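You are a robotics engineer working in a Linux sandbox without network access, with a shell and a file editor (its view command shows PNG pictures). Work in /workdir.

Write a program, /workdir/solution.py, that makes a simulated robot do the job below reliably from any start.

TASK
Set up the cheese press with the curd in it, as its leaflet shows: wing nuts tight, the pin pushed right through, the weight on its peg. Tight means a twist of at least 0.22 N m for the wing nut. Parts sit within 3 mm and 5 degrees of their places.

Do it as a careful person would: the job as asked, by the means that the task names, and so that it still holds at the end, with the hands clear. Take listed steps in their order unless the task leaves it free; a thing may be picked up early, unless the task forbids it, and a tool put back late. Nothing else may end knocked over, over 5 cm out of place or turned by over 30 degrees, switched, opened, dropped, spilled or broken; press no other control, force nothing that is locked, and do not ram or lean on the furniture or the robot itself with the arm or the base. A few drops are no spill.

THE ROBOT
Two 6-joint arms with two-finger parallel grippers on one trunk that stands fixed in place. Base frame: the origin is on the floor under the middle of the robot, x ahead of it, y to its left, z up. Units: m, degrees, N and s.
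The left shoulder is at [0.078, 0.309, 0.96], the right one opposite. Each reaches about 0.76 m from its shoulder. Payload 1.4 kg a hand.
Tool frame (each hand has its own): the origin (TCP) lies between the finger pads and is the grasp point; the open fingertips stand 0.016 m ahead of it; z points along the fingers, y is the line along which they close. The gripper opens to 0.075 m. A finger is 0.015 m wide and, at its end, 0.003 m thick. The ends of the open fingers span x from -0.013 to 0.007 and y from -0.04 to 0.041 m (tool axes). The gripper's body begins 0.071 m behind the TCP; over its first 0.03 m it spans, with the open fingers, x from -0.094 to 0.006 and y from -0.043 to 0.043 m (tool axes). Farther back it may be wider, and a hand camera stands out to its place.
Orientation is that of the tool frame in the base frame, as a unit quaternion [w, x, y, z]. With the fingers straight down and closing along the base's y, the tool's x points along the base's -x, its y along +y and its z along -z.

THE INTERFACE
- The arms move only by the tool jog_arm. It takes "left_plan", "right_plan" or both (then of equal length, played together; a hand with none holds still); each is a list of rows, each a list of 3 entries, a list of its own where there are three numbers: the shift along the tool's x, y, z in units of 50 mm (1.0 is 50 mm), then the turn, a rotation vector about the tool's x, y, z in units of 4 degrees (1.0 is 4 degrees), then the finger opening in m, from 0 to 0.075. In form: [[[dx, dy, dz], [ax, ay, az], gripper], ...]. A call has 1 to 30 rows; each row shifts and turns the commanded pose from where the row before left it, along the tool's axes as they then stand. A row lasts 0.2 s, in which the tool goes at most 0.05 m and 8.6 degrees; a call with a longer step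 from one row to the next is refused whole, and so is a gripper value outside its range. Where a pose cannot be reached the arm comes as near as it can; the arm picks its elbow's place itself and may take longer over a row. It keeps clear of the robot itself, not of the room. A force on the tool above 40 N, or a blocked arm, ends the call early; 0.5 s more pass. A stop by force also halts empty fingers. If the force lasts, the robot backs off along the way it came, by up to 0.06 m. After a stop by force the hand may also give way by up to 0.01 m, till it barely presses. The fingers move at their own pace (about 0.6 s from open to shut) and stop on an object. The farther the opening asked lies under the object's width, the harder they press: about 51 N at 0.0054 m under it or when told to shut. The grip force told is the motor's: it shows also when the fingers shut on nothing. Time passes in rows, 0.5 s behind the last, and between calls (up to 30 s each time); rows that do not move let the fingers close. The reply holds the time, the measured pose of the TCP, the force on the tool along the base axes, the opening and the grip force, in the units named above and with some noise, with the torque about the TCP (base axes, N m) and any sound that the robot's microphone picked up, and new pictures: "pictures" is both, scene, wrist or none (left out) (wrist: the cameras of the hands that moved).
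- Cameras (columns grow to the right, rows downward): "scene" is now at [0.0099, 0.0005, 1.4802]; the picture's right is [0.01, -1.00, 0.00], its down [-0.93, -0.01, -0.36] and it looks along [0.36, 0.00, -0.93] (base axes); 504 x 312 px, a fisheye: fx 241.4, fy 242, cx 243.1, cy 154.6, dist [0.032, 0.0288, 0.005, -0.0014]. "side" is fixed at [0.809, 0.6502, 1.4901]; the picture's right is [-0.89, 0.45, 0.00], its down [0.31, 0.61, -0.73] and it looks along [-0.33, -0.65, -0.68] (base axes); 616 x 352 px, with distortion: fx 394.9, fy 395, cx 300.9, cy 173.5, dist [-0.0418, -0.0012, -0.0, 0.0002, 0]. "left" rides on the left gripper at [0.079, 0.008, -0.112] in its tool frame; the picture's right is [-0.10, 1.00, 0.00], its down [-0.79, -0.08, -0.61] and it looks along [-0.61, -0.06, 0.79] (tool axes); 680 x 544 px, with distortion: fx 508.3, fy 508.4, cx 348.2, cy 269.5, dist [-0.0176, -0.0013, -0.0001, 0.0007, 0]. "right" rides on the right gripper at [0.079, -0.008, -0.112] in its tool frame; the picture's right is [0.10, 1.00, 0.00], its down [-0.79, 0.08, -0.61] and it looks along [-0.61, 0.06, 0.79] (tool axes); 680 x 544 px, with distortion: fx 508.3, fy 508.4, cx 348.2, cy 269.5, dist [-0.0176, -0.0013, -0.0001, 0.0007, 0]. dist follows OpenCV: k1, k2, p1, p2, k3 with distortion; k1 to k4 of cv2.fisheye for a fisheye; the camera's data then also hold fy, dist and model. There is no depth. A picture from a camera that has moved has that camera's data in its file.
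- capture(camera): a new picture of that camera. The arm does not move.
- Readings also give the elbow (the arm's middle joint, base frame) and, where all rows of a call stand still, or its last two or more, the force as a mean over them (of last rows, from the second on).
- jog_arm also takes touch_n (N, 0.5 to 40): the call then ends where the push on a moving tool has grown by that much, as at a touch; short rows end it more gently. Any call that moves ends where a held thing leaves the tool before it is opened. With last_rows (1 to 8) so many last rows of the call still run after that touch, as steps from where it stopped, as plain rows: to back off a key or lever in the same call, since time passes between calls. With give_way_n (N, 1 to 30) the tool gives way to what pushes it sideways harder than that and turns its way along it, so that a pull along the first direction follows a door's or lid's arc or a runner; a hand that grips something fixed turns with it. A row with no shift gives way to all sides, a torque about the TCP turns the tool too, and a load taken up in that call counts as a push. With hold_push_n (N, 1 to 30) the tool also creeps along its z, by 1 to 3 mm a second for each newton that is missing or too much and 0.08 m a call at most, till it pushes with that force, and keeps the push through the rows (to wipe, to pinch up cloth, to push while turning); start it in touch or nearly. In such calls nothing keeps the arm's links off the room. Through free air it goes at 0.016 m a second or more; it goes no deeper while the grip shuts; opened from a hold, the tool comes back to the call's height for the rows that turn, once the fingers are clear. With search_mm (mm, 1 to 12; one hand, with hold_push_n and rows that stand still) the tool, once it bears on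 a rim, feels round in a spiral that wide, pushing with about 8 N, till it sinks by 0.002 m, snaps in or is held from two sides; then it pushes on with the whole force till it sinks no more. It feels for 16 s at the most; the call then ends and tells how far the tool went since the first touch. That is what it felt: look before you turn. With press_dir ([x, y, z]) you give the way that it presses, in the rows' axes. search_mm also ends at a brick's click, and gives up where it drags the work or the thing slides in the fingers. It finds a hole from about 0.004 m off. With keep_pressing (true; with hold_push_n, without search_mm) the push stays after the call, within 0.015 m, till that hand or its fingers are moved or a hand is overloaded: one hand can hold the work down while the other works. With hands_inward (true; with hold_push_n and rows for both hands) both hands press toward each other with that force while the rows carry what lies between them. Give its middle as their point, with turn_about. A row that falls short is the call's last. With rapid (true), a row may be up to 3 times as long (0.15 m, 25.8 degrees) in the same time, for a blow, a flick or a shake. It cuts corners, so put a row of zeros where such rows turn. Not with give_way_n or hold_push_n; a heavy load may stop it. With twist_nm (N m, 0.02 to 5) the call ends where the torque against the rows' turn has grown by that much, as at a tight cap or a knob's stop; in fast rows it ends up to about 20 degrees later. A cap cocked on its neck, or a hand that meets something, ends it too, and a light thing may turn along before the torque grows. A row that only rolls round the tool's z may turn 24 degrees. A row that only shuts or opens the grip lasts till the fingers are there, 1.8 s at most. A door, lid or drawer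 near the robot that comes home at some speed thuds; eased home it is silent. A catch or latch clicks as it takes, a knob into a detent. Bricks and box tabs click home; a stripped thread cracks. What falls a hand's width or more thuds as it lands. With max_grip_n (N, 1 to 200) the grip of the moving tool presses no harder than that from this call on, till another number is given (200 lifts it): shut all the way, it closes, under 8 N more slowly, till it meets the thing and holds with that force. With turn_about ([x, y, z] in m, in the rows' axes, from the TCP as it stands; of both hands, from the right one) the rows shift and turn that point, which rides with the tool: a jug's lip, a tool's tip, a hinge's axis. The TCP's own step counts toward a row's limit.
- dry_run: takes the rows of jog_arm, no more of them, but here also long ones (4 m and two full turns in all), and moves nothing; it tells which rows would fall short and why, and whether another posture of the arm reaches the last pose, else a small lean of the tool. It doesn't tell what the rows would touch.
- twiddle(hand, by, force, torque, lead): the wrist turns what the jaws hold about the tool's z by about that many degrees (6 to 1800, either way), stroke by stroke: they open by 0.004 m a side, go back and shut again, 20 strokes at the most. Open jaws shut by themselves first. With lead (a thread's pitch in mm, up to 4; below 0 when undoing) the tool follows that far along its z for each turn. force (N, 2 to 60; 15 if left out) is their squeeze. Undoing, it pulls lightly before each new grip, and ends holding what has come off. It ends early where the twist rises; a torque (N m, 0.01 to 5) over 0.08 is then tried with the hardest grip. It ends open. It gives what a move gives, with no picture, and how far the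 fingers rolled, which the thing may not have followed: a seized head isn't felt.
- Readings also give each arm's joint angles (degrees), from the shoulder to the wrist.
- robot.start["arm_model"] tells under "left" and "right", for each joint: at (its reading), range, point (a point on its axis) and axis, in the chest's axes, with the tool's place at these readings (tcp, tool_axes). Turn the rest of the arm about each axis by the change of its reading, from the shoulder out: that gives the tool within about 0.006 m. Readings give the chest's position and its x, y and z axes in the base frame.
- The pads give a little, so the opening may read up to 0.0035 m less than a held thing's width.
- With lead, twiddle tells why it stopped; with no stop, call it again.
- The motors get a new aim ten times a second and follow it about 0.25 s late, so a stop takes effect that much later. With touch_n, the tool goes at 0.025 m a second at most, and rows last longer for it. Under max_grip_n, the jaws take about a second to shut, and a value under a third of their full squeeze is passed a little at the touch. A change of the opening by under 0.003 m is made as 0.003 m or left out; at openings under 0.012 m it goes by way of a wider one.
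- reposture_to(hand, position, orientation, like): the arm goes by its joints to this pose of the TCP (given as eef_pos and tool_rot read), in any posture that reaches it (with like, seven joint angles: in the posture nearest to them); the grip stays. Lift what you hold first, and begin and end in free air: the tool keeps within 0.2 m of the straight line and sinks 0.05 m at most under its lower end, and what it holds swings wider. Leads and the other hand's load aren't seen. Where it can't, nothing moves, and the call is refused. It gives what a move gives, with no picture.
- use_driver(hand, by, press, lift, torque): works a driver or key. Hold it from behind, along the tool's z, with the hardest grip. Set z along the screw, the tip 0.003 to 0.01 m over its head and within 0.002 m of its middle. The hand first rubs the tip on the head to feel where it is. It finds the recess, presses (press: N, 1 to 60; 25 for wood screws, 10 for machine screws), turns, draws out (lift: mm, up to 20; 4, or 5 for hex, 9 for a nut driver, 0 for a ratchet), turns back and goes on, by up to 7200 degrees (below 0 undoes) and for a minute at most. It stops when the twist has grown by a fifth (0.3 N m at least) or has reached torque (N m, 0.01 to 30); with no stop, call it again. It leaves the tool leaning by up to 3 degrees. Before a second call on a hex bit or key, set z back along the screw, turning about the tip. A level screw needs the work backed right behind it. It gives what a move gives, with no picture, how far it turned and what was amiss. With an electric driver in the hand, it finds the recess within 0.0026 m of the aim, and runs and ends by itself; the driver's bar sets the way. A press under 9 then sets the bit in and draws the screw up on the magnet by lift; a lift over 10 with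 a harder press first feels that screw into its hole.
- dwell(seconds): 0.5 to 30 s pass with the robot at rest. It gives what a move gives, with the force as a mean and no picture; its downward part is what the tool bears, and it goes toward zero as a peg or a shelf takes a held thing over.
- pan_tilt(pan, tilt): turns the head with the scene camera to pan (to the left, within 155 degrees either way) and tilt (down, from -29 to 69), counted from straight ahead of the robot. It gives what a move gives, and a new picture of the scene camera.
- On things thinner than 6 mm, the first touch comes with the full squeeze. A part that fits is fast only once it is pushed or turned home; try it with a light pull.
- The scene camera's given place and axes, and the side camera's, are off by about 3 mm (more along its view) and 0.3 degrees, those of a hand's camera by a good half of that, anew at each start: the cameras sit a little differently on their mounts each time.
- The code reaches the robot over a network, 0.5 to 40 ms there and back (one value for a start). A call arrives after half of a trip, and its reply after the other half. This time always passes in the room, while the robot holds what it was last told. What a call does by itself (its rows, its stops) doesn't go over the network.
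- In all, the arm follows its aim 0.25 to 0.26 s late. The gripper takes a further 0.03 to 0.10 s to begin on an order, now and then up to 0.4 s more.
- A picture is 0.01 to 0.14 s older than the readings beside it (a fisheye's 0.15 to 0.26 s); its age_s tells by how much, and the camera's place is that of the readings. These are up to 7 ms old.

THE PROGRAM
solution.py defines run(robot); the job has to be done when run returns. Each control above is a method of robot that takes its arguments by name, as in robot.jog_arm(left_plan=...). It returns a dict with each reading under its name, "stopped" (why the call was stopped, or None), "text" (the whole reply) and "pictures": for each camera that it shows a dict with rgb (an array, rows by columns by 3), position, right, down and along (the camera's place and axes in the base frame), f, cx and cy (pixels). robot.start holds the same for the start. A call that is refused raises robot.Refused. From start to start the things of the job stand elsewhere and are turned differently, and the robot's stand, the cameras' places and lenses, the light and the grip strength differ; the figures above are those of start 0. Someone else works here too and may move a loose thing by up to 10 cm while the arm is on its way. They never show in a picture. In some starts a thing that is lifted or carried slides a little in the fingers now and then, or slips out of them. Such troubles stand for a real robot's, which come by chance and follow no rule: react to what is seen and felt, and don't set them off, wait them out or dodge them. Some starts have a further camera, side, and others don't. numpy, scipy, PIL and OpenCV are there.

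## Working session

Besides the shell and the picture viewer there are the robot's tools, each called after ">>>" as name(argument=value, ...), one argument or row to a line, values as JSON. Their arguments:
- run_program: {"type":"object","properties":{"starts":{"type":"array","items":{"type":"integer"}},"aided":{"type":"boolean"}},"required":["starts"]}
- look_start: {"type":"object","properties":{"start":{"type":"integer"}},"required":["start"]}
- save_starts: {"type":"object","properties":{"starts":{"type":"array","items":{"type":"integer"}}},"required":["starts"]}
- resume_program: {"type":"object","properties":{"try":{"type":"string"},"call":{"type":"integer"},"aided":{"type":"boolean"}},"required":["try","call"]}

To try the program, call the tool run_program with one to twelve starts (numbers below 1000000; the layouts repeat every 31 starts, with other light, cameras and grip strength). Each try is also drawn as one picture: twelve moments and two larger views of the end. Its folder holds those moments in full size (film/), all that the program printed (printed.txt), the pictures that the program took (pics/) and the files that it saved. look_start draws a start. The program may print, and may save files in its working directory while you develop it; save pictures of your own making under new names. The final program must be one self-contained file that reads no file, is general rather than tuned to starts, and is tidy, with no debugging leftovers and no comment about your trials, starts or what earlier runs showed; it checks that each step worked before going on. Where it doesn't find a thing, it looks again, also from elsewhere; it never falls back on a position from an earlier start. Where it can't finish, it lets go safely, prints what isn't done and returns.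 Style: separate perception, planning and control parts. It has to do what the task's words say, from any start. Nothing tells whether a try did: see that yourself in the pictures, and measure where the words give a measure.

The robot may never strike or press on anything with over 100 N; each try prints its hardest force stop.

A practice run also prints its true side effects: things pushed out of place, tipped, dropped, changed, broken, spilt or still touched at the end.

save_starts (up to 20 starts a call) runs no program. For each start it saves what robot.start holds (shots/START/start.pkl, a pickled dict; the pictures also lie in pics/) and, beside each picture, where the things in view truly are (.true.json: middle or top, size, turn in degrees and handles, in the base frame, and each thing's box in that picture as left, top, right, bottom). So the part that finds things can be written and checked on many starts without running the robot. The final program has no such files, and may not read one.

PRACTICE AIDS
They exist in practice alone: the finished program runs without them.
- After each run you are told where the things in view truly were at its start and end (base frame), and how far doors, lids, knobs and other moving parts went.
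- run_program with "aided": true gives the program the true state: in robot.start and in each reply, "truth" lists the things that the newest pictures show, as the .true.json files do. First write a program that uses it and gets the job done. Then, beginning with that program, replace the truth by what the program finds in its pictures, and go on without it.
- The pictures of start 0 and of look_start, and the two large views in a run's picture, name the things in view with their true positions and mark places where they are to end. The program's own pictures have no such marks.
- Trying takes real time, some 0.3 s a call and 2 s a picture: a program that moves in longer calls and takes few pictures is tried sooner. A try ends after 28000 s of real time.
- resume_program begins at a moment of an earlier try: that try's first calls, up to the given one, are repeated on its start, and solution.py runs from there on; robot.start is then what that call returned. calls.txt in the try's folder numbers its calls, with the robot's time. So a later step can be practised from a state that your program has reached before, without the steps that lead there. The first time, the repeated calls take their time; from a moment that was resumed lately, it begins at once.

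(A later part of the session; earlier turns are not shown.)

>>> run_program(
  starts=[4,13,25],
  aided=true,
)

```text
start 4: the program ran to its end; ended at 31 s after 15 calls; force stops 0; side effects: none; picture: runs/008_start4/film.png
truly, at the start (base frame, m): cheese press base middle [0.49, -0.005, 0.817], turned -176.0 degrees; whey dish middle [0.581, 0.387, 0.759], turned -115.0 degrees; cheese mould middle [0.597, 0.222, 0.776], turned 178.0 degrees; cheese curd middle [0.362, 0.333, 0.77], turned 171.0 degrees; round follower middle [0.478, 0.298, 0.763], turned 4.0 degrees; press pillar middle [0.464, 0.22, 0.796], turned 134.0 degrees; press pillar middle [0.37, 0.244, 0.796], turned 19.0 degrees; press bridge middle [0.48, -0.3, 0.78], turned -90.0 degrees; press plunger middle [0.33, 0.22, 0.769], turned 5.0 degrees; press lever middle [0.559, -0.222, 0.769], turned 73.0 degrees; pivot pin middle [0.297, -0.233, 0.758], turned 77.0 degrees; iron weight middle [0.296, -0.445, 0.76], turned 89.0 degrees; wing nut middle [0.39, -0.197, 0.759], turned 88.0 degrees; wing nut middle [0.424, -0.271, 0.759], turned -47.0 degrees; lever board middle [0.445, -0.3, 0.745], turned -90.0 degrees; curd board middle [0.491, 0.306, 0.753], turned -82.0 degrees
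truly, at the end (base frame, m): cheese press base middle [0.412, 0.031, 0.817], turned -175.0 degrees; whey dish middle [0.581, 0.387, 0.759], turned -115.0 degrees; cheese mould middle [0.597, 0.222, 0.776], turned 178.0 degrees; cheese curd middle [0.362, 0.333, 0.77], turned 171.0 degrees; round follower middle [0.478, 0.298, 0.763], turned 4.0 degrees; press pillar middle [0.464, 0.22, 0.796], turned 134.0 degrees; press pillar middle [0.37, 0.244, 0.796], turned 19.0 degrees; press bridge middle [0.48, -0.3, 0.78], turned -90.0 degrees; press plunger middle [0.33, 0.22, 0.769], turned 5.0 degrees; press lever middle [0.559, -0.222, 0.769], turned 73.0 degrees; pivot pin middle [0.297, -0.233, 0.758], turned 77.0 degrees; iron weight middle [0.296, -0.445, 0.76], turned 89.0 degrees; wing nut middle [0.39, -0.197, 0.759], turned 88.0 degrees; wing nut middle [0.424, -0.271, 0.759], turned -47.0 degrees; lever board middle [0.445, -0.3, 0.745], turned -90.0 degrees; curd board middle [0.491, 0.306, 0.753], turned -82.0 degrees
at [0.4391, -0.0109, 0.8104] [-10.52, 7.06, 9.17] 0.0749 0.1 None [([0.502, -0.015, 0.817], -175.0, 0)]
shut [0.4411, -0.0147, 0.8111] [-9.78, 6.04, 8.26] 0.0074 57.1 None [([0.503, -0.015, 0.817], -175.0, 0)]
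pull [0.4379, -0.0172, 0.8112] [5.72, -3.86, 3.17] 0.0074 57.0 None [([0.503, -0.015, 0.817], -175.0, 0)]
pull [0.4213, -0.0076, 0.8106] [9.64, -3.99, -0.15] 0.0074 57.0 None [([0.489, -0.005, 0.817], -175.0, 0)]
pull [0.3936, 0.0061, 0.8095] [9.15, -3.3, 0.02] 0.0074 56.9 None [([0.463, 0.011, 0.817], -173.0, 0)]
pull [0.36, 0.0198, 0.8072] [9.54, -2.07, 0.38] 0.0004 54.9 None [([0.433, 0.019, 0.817], -174.0, 0)]
lift [0.3557, 0.0233, 0.8084] [3.59, -0.93, -4.12] 0.0004 54.7 None [([0.43, 0.02, 0.817], -174.0, 0)]
lift [0.3436, 0.0314, 0.8103] [3.16, -0.51, -6.49] 0.0004 54.3 None [([0.421, 0.025, 0.818], -175.0, 0)]
lift [0.3315, 0.0414, 0.813] [2.23, -0.44, -8.72] 0.0004 54.4 None [([0.412, 0.031, 0.818], -175.0, 0)]
off [0.3029, 0.0548, 0.8804] None 0.0745 0.2 None [([0.412, 0.031, 0.817], -175.0, 0)]

start 13: the program ran to its end; ended at 27 s after 15 calls; force stops 0; side effects: none; picture: runs/008_start13/film.png
truly, at the start (base frame, m): cheese press base middle [0.53, -0.017, 0.817], turned 5.0 degrees; whey dish middle [0.496, 0.405, 0.759], turned -64.0 degrees; cheese mould middle [0.6, 0.295, 0.776], turned 81.0 degrees; cheese curd middle [0.413, 0.357, 0.77], turned -67.0 degrees; round follower middle [0.482, 0.244, 0.763], turned -26.0 degrees; press pillar middle [0.396, 0.41, 0.796], turned -2.0 degrees; press pillar middle [0.326, 0.25, 0.796], turned -133.0 degrees; press bridge middle [0.493, -0.312, 0.78], turned -107.0 degrees; press plunger middle [0.295, 0.344, 0.779], turned -114.0 degrees; press lever middle [0.553, -0.407, 0.769], turned -129.0 degrees; pivot pin middle [0.358, -0.233, 0.758], turned -62.0 degrees; iron weight middle [0.328, -0.302, 0.764], turned 125.0 degrees; wing nut middle [0.444, -0.168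, 0.759], turned 158.0 degrees; wing nut middle [0.443, -0.296, 0.759], turned -142.0 degrees; curd board middle [0.464, 0.302, 0.753], turned -67.0 degrees; lever board middle [0.46, -0.302, 0.745], turned -107.0 degrees
truly, at the end (base frame, m): cheese press base middle [0.425, 0.034, 0.817], turned 4.0 degrees; whey dish middle [0.496, 0.405, 0.759], turned -64.0 degrees; cheese mould middle [0.6, 0.295, 0.776], turned 81.0 degrees; cheese curd middle [0.413, 0.357, 0.77], turned -67.0 degrees; round follower middle [0.482, 0.244, 0.763], turned -26.0 degrees; press pillar middle [0.396, 0.41, 0.796], turned -2.0 degrees; press pillar middle [0.326, 0.25, 0.796], turned -133.0 degrees; press bridge middle [0.493, -0.312, 0.78], turned -107.0 degrees; press plunger middle [0.295, 0.344, 0.779], turned -114.0 degrees; press lever middle [0.553, -0.407, 0.769], turned -129.0 degrees; pivot pin middle [0.358, -0.233, 0.758], turned -62.0 degrees; iron weight middle [0.328, -0.302, 0.764], turned 125.0 degrees; wing nut middle [0.444, -0.168, 0.759], turned 158.0 degrees; wing nut middle [0.443, -0.296, 0.759], turned -142.0 degrees; curd board middle [0.464, 0.302, 0.753], turned -67.0 degrees; lever board middle [0.46, -0.302, 0.745], turned -107.0 degrees
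at [0.5726, -0.0091, 0.7986] [-8.75, 5.1, 2.2] 0.0749 0.0 None [([0.53, -0.017, 0.817], 5.0, 0)]
shut [0.5709, -0.0177, 0.8006] [-11.03, 4.14, 1.04] 0.0389 52.0 None [([0.535, -0.02, 0.819], 7.0, 2)]
pull [0.5674, -0.0133, 0.8025] [12.02, -6.79, 0.63] 0.0386 49.2 None [([0.528, -0.012, 0.822], 8.0, 4)]
pull [0.5421, -0.0005, 0.8016] [11.29, -5.47, 0.07] 0.0386 49.5 None [([0.502, 0.003, 0.821], 7.0, 4)]
pull [0.5128, 0.0109, 0.8003] [10.8, -4.86, -0.22] 0.0386 49.4 None [([0.473, 0.015, 0.82], 7.0, 3)]
pull [0.4823, 0.021, 0.7992] [9.75, -4.68, -0.78] 0.0386 48.8 None [([0.442, 0.026, 0.82], 6.0, 2)]
lift [0.4796, 0.0238, 0.7988] [1.05, -1.26, -5.1] 0.0386 49.1 None [([0.44, 0.028, 0.819], 4.0, 1)]
lift [0.4721, 0.0295, 0.7994] [1.38, -0.85, -7.86] 0.0386 50.2 None [([0.434, 0.033, 0.819], 3.0, 0)]
lift [0.4646, 0.0332, 0.8038] [0.91, -0.28, -9.87] 0.0386 49.8 None [([0.427, 0.036, 0.824], 4.0, 3)]
off [0.4321, 0.0516, 0.8773] None 0.0746 0.1 None [([0.425, 0.034, 0.817], 4.0, 0)]

start 25: the program ran to its end; ended at 29 s after 15 calls; force stops 0; side effects: none; picture: runs/008_start25/film.png
truly, at the start (base frame, m): cheese press base middle [0.508, -0.041, 0.817], turned -165.0 degrees; whey dish middle [0.502, 0.358, 0.759], turned 162.0 degrees; cheese mould middle [0.571, 0.181, 0.776], turned 58.0 degrees; cheese curd middle [0.397, 0.338, 0.77], turned -85.0 degrees; round follower middle [0.383, 0.145, 0.763], turned 101.0 degrees; press pillar middle [0.328, 0.311, 0.796], turned -45.0 degrees; press pillar middle [0.274, 0.358, 0.796], turned 170.0 degrees; press bridge middle [0.462, -0.402, 0.78], turned -88.0 degrees; press plunger middle [0.395, 0.213, 0.779], turned 161.0 degrees; press lever middle [0.584, -0.362, 0.769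], turned 77.0 degrees; pivot pin middle [0.324, -0.386, 0.758], turned 105.0 degrees; iron weight middle [0.294, -0.53, 0.764], turned 40.0 degrees; wing nut middle [0.386, -0.279, 0.759], turned 148.0 degrees; wing nut middle [0.382, -0.46, 0.759], turned -43.0 degrees; lever board middle [0.427, -0.403, 0.745], turned -88.0 degrees; curd board middle [0.428, 0.27, 0.753], turned -85.0 degrees
truly, at the end (base frame, m): cheese press base middle [0.408, -0.007, 0.817], turned -175.0 degrees; whey dish middle [0.502, 0.358, 0.759], turned 162.0 degrees; cheese mould middle [0.571, 0.181, 0.776], turned 58.0 degrees; cheese curd middle [0.397, 0.338, 0.77], turned -85.0 degrees; round follower middle [0.383, 0.145, 0.763], turned 101.0 degrees; press pillar middle [0.328, 0.311, 0.796], turned -45.0 degrees; press pillar middle [0.274, 0.358, 0.796], turned 170.0 degrees; press bridge middle [0.462, -0.402, 0.78], turned -88.0 degrees; press plunger middle [0.395, 0.213, 0.779], turned 161.0 degrees; press lever middle [0.584, -0.362, 0.769], turned 77.0 degrees; pivot pin middle [0.324, -0.386, 0.758], turned 105.0 degrees; iron weight middle [0.294, -0.53, 0.764], turned 40.0 degrees; wing nut middle [0.386, -0.279, 0.759], turned 148.0 degrees; wing nut middle [0.382, -0.46, 0.759], turned -43.0 degrees; lever board middle [0.427, -0.403, 0.745], turned -88.0 degrees; curd board middle [0.428, 0.27, 0.753], turned -85.0 degrees
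at [0.4555, -0.0514, 0.7959] [-5.58, 4.35, 1.45] 0.075 0.0 None [([0.508, -0.041, 0.817], -165.0, 0)]
shut [0.4523, -0.0552, 0.7949] [-8.97, 3.9, 2.2] 0.0392 50.9 None [([0.51, -0.041, 0.817], -165.0, 0)]
pull [0.4512, -0.0516, 0.7979] [9.22, -6.11, 1.15] 0.0387 48.1 None [([0.509, -0.036, 0.821], -165.0, 4)]
pull [0.429, -0.0409, 0.7983] [9.86, -5.61, -0.11] 0.0387 47.9 None [([0.486, -0.026, 0.822], -167.0, 4)]
pull [0.3967, -0.0311, 0.797] [9.61, -5.15, -0.13] 0.0387 47.9 None [([0.455, -0.018, 0.821], -169.0, 3)]
pull [0.3666, -0.0205, 0.7956] [8.69, -4.94, -0.89] 0.0386 48.0 None [([0.424, -0.011, 0.82], -173.0, 2)]
lift [0.3617, -0.0126, 0.7937] [2.1, -1.45, -5.74] 0.0386 48.1 None [([0.42, -0.007, 0.817], -176.0, 0)]
lift [0.353, -0.0042, 0.7972] [1.39, -1.01, -8.46] 0.0385 47.6 None [([0.413, -0.002, 0.819], -177.0, 1)]
lift [0.3456, -0.0006, 0.8042] [0.75, -0.21, -9.22] 0.0385 47.4 None [([0.407, 0.0, 0.823], -177.0, 2)]
off [0.3198, 0.0098, 0.878] None 0.0749 0.1 None [([0.408, -0.007, 0.817], -175.0, 0)]
```

```bash
cd /workdir; ls -d --full-time -l runs/*/printed.txt runs/*/solution.py | tail -8
```

```text
-rw-r--r-- 1 agent agent 18864 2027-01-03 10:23:37.005297011 +0000 runs/007_start4/printed.txt
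-rw-r--r-- 1 agent agent  8107 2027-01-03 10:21:53.032667958 +0000 runs/007_start4/solution.py
-rw-r--r-- 1 agent agent   996 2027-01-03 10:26:23.729304043 +0000 runs/008_start13/printed.txt
-rw-r--r-- 1 agent agent  8529 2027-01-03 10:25:48.783226650 +0000 runs/008_start13/solution.py
-rw-r--r-- 1 agent agent  1031 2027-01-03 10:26:29.933304305 +0000 runs/008_start25/printed.txt
-rw-r--r-- 1 agent agent  8529 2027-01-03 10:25:52.859602816 +0000 runs/008_start25/solution.py
-rw-r--r-- 1 agent agent  1027 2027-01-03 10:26:37.997304645 +0000 runs/008_start4/printed.txt
-rw-r--r-- 1 agent agent  8529 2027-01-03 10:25:54.282348973 +0000 runs/008_start4/solution.py
```

```bash
cd /workdir
cp dev/xlib.py solution.py; cat >> solution.py <<'EOF'
def run(robot):
    x=Y(robot)
    x.goto('right',[0.45,-0.25,1.1],ori(10,70))
    x.goto('left',[0.45,0.25,1.1],ori(-10,70))
    for g in (0.075,0.055,0.035,0.015,0):
        r=robot.jog_arm(left_plan=[[[0,0,0],[0,0,0],g]]*4,right_plan=[[[0,0,0],[0,0,0],g]]*4,pictures='wrist'); x.rec(r,'gap')
    x.grip={'left':0.075,'right':0.05}
    x.goto('left',[0.33,0.15,1.07],ori(-65,75))
    x.goto('right',[0.45,-0.12,1.02],ori(25,20))
    k=x.k['right']; q=x.q['right'].copy()
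    for a in (-115,-90,-45,0,45,90,115):
        q=q.copy(); q[5]=np.radians(a); x.goq('right',q,still=2)
        c=robot.capture(camera='left'); r=dict(x.last); r['pictures']=c['pictures']; x.rec(r,'cross'); 
    print(list(c))
    x.save()
EOF
```

```text
(no output)
```

>>> run_program(
  starts=[4],
)

```text
start 4: the program ran to its end; ended at 34 s after 23 calls; force stops 0; side effects: none; picture: runs/009_start4/film.png
truly, at the start (base frame, m): cheese press base middle [0.49, -0.005, 0.817], turned -176.0 degrees; whey dish middle [0.581, 0.387, 0.759], turned -115.0 degrees; cheese mould middle [0.597, 0.222, 0.776], turned 178.0 degrees; cheese curd middle [0.362, 0.333, 0.77], turned 171.0 degrees; round follower middle [0.478, 0.298, 0.763], turned 4.0 degrees; press pillar middle [0.464, 0.22, 0.796], turned 134.0 degrees; press pillar middle [0.37, 0.244, 0.796], turned 19.0 degrees; press bridge middle [0.48, -0.3, 0.78], turned -90.0 degrees; press plunger middle [0.33, 0.22, 0.769], turned 5.0 degrees; press lever middle [0.559, -0.222, 0.769], turned 73.0 degrees; pivot pin middle [0.297, -0.233, 0.758], turned 77.0 degrees; iron weight middle [0.296, -0.445, 0.76], turned 89.0 degrees; wing nut middle [0.39, -0.197, 0.759], turned 88.0 degrees; wing nut middle [0.424, -0.271, 0.759], turned -47.0 degrees; lever board middle [0.445, -0.3, 0.745], turned -90.0 degrees; curd board middle [0.491, 0.306, 0.753], turned -82.0 degrees
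truly, at the end (base frame, m): cheese press base middle [0.49, -0.005, 0.817], turned -176.0 degrees; whey dish middle [0.581, 0.387, 0.759], turned -115.0 degrees; cheese mould middle [0.597, 0.222, 0.776], turned 178.0 degrees; cheese curd middle [0.362, 0.333, 0.77], turned 171.0 degrees; round follower middle [0.478, 0.298, 0.763], turned 4.0 degrees; press pillar middle [0.464, 0.22, 0.796], turned 134.0 degrees; press pillar middle [0.37, 0.244, 0.796], turned 19.0 degrees; press bridge middle [0.48, -0.3, 0.78], turned -90.0 degrees; press plunger middle [0.33, 0.22, 0.769], turned 5.0 degrees; press lever middle [0.559, -0.222, 0.769], turned 73.0 degrees; pivot pin middle [0.297, -0.233, 0.758], turned 77.0 degrees; iron weight middle [0.296, -0.445, 0.76], turned 89.0 degrees; wing nut middle [0.39, -0.197, 0.759], turned 88.0 degrees; wing nut middle [0.424, -0.271, 0.759], turned -47.0 degrees; lever board middle [0.445, -0.3, 0.745], turned -90.0 degrees; curd board middle [0.491, 0.306, 0.753], turned -82.0 degrees
['stopped', 'text', 'taken', 'pictures']
```

```bash
cd /workdir; python3 -c "
import pickle,cv2,numpy as np
L=pickle.load(open('runs/009_start4/log.pkl','rb'))
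lut=(255*(np.arange(256)/255)**0.55).astype(np.uint8)
ims=[lut[r['pictures']['left']['rgb'][::-1,::-1,::-1]] for t,r in L if t=='cross']
ims=ims[1:]
cv2.imwrite('tmp/a.png',np.vstack([np.hstack(ims[:3]),np.hstack(ims[3:6])]))
ims=[lut[r['pictures']['left']['rgb'][:,:,::-1]] for t,r in L if t=='gap']
print([r['left_finger_gap'] for t,r in L if t=='gap'])
cv2.imwrite('tmp/b.png',np.hstack(ims[::2]))"
```

```text
[0.0749, 0.055, 0.0351, 0.0148, 0.0]
```

View /workdir/tmp/a.png

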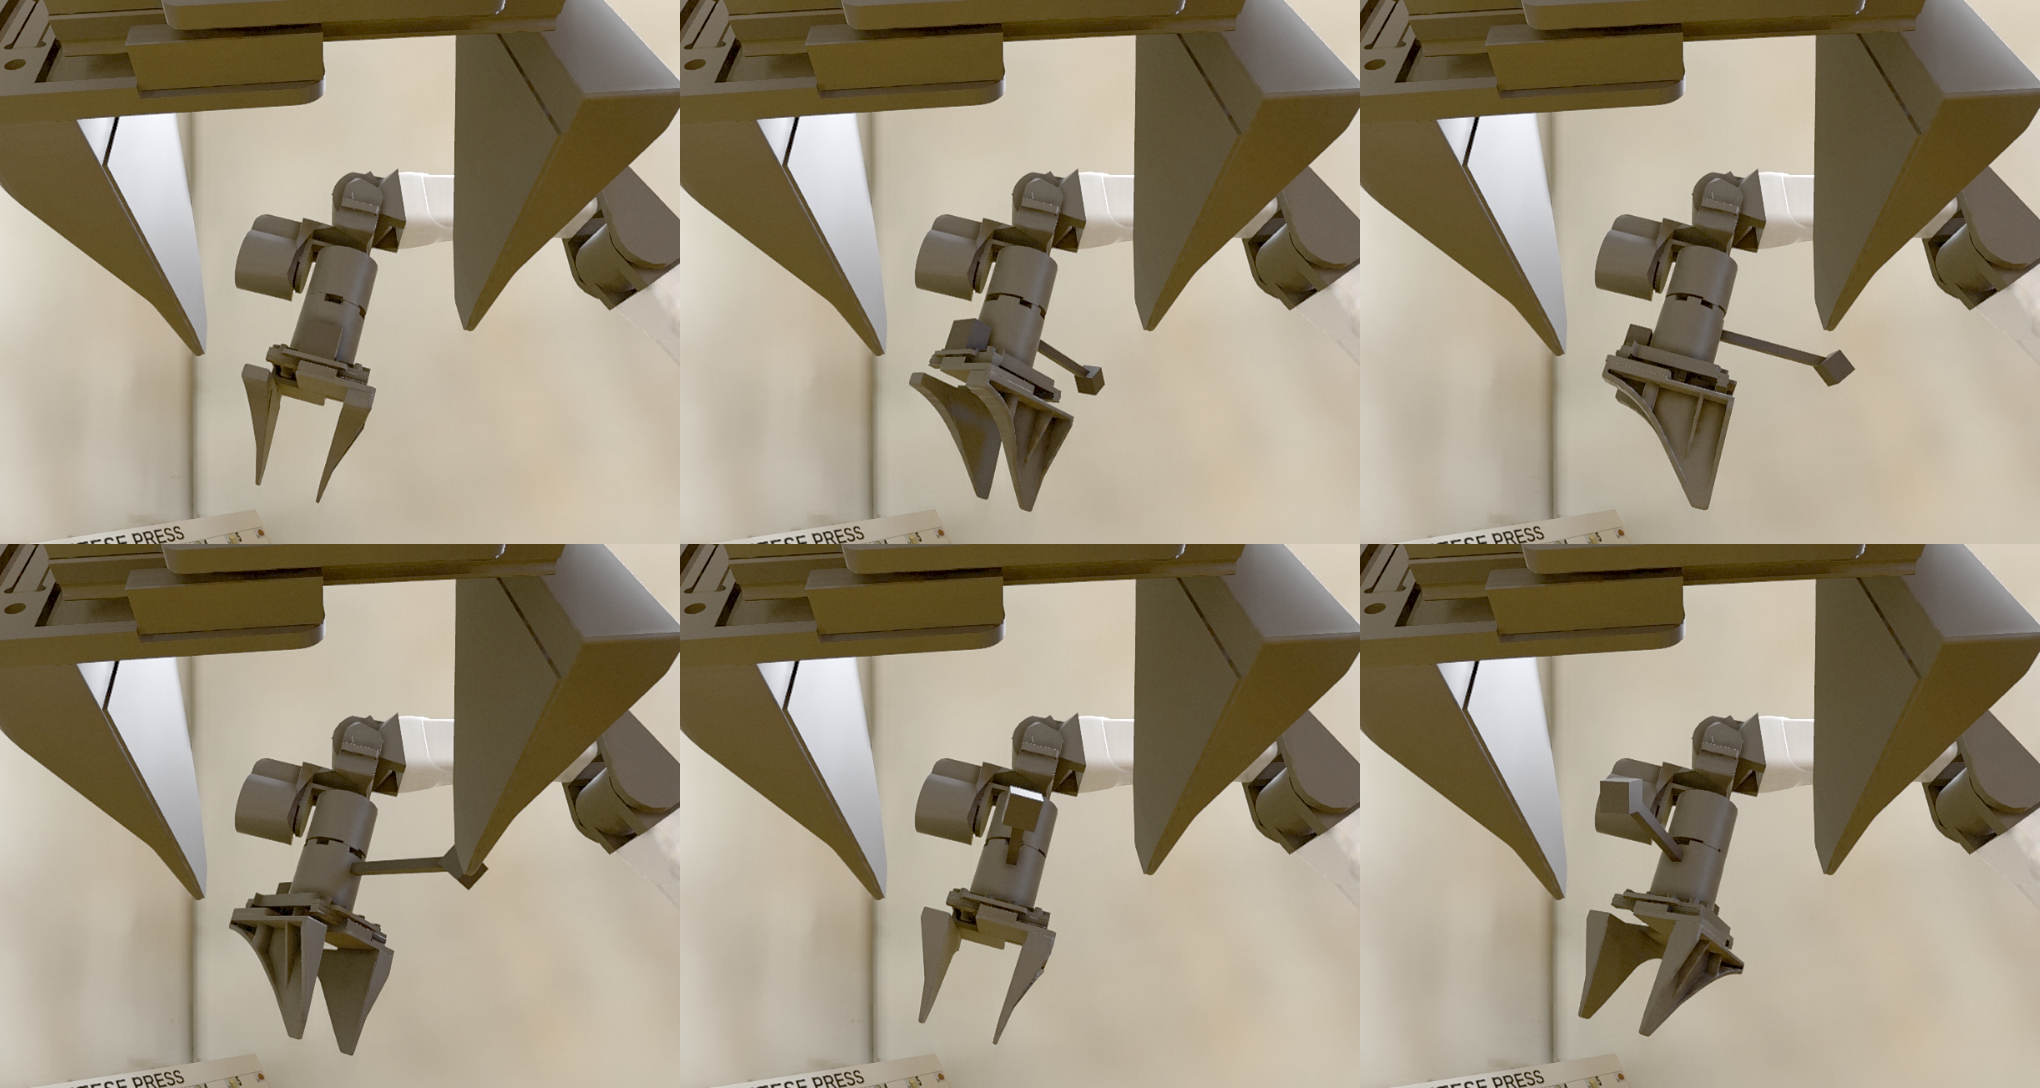

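View /workdir/tmp/b.png

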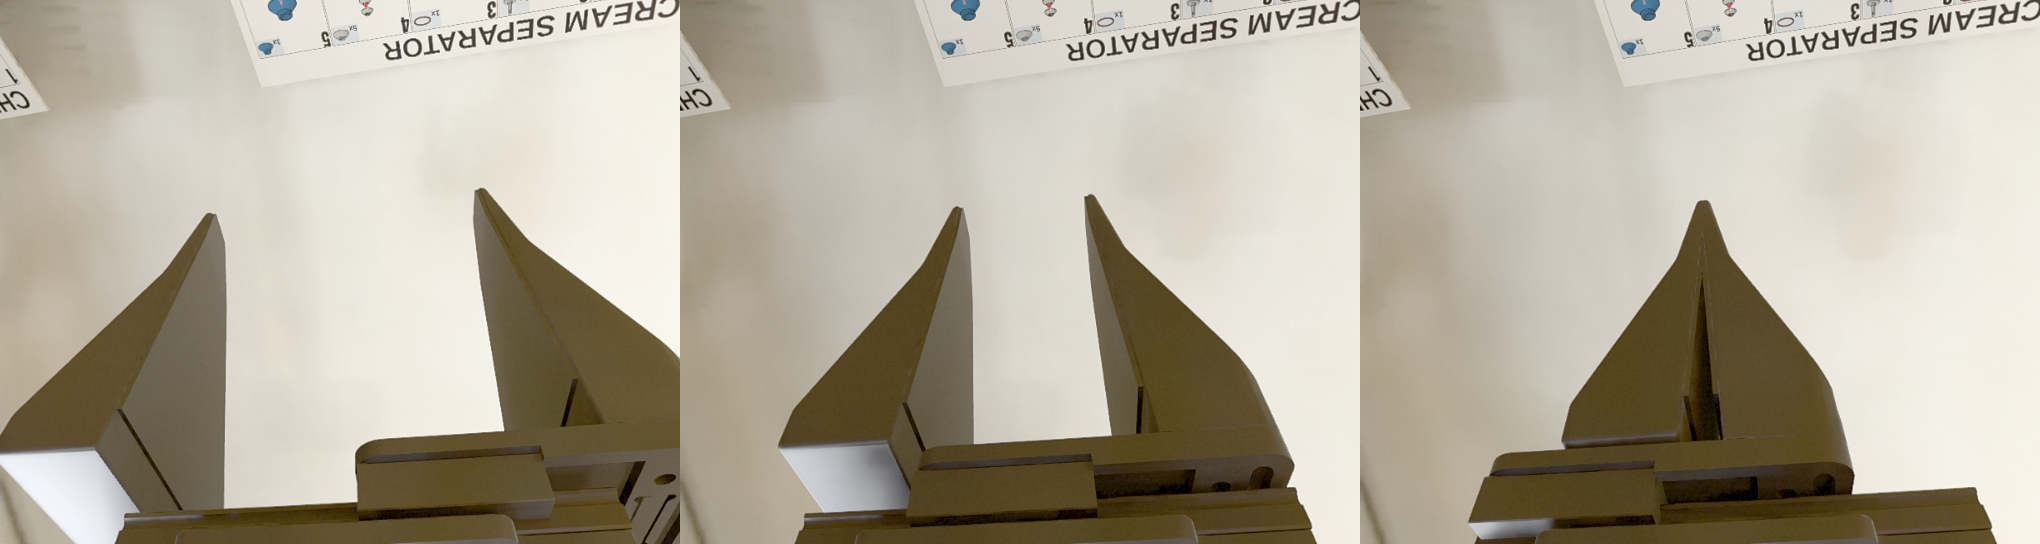

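```bash
cd /workdir; cat > tmp/grip.py <<'EOF'
import sys; sys.path.insert(0,'dev')
from xlib import *
np.set_printoptions(suppress=True,precision=1,linewidth=170)
L=pickle.load(open('runs/009_start4/log.pkl','rb'))
st=pickle.load(open('shots/4/start.pkl','rb'))
K={h:Kin(st,h) for h in('left','right')}
lut=(255*(np.arange(256)/255)**0.55).astype(np.uint8)
C=[r for t,r in L if t=='cross']
def rect(r,plane,off,shift=np.zeros(3),dR=np.eye(3)):
    cam=Cam(r['pictures']['left']); p=np.array(r['right_eef_pos']); R=quat2R(r['right_tool_rot'])
    q=np.radians(r['right_joint angles'])[K['right'].J]
    p,R=K['right'].fk(q+np.radians([0.07,0,0.5,-0.97,-1.95,2.52]))
    ql=np.radians(r['left_joint angles'])[K['right'].J]; p0,R0=K['left'].fk(ql); p1,R1=K['left'].fk(ql+np.radians([-1.33,0,0,1.21+0.8,-1.19,-1.91]))
    cam.p=p1+R1@R0.T@(cam.p-p0); cam.R=R1@R0.T@cam.R
    print('cam in tool',R.T@(cam.p-p)*1000)
    a=np.arange(-160,110,0.3)/1000; z=np.arange(-280,40,0.3)/1000
    Z,A=np.meshgrid(z,a,indexing='ij')
    P=np.stack([A,A*0+off,Z],-1) if plane=='xz' else np.stack([A*0+off,A,Z],-1)
    uv=cam.proj(P@R.T+p).astype(np.float32)
    im=lut[cv2.remap(cam.rgb,uv[...,0],uv[...,1],cv2.INTER_CUBIC)][...,::-1].copy()
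    for v in range(-160,110,20):
        u=int((v+160)/0.3); cv2.line(im,(u,0),(u,2000),(0,0,255) if v==0 else (255,120,0),1); cv2.putText(im,str(v),(u+2,12),0,0.4,(0,0,255))
    for v in range(-280,40,20):
        u=int((v+280)/0.3); cv2.line(im,(0,u),(2000,u),(0,0,255) if v==0 else (255,120,0),1); cv2.putText(im,str(v),(2,u-2),0,0.4,(0,0,255))
    return im
cv2.imwrite('tmp/a.png',np.hstack([rect(C[3],'xz',0.027*np.sign(1)),rect(C[5],'yz',0.0)]))
# own-camera triangulation helper
G=[r for t,r in L if t=='gap']
for h in('left','right'):
    r=G[0]; cam=Cam(r['pictures'][h]); p=np.array(r[h+'_eef_pos']); R=quat2R(r[h+'_tool_rot'])
    print(h,R.T@(cam.p-p)*1000,np.round(R.T@cam.R,4).tolist())
def tri(pts):
    r=G[0]; h='left'; cam=Cam(r['pictures'][h]); p=np.array(r[h+'_eef_pos']); R=quat2R(r[h+'_tool_rot'])
    A=np.zeros((3,3)); b=np.zeros(3)
    for (u,v),dy in pts:
        d=R.T@cam.ray([[u,v]])[0]; d/=np.linalg.norm(d); o=R.T@(cam.p-p)-[0,dy,0]; W=np.eye(3)-np.outer(d,d); A+=W; b+=W@o
    return np.linalg.solve(A,b)*1000
g=[-0.03745,-0.01755,0]
for n,pp in dict(tip=[(211,213),(279,207),(341,201)],knee=[(163,273),(241,267),(317,258)],shoulder=[(12,415),(113,409),(210,403)],corner=[(0,450),(99,446),(202,443)],inner=[(96,447),(208,442)],notch=[(119,409),(224,403),(326,397)],back=[(225,243),(289,237)]).items():
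    print(n,tri(list(zip(pp,g))))
g=[0.03745,0.01755,0]
for n,pp in dict(tip=[(482,188),(410,194),(347,200)],knee=[(529,240),(446,248),(369,254)],bar=[(356,452),(238,456),(130,462)]).items():
    print(n,tri(list(zip(pp,g))))
EOF
python3 tmp/grip.py
```

```text
cam in tool [ -1.2 418.6  21.4]
cam in tool [374.7 -41.3  21.9]
left [  79.4    8.4 -110.7] [[-0.0974, -0.7875, -0.6086], [0.9952, -0.0772, -0.0595], [-0.0002, -0.6115, 0.7913]]
right [  79.2   -6.5 -113.1] [[0.0981, -0.7873, -0.6088], [0.9952, 0.0783, 0.059], [0.0012, -0.6116, 0.7911]]
tip [ 7.6 -0.7 14.1]
knee [  9.1  -6.  -14.7]
shoulder [  8.1 -23.4 -53.9]
corner [  5.1 -24.6 -59.5]
inner [  6.3  -5.1 -60.5]
notch [  8.5  -2.6 -54.3]
back [-5.2 -0.4 17.5]
tip [ 8.2  1.2 13.9]
knee [  8.5   6.7 -13. ]
bar [  7.  -34.7 -64.2]
```

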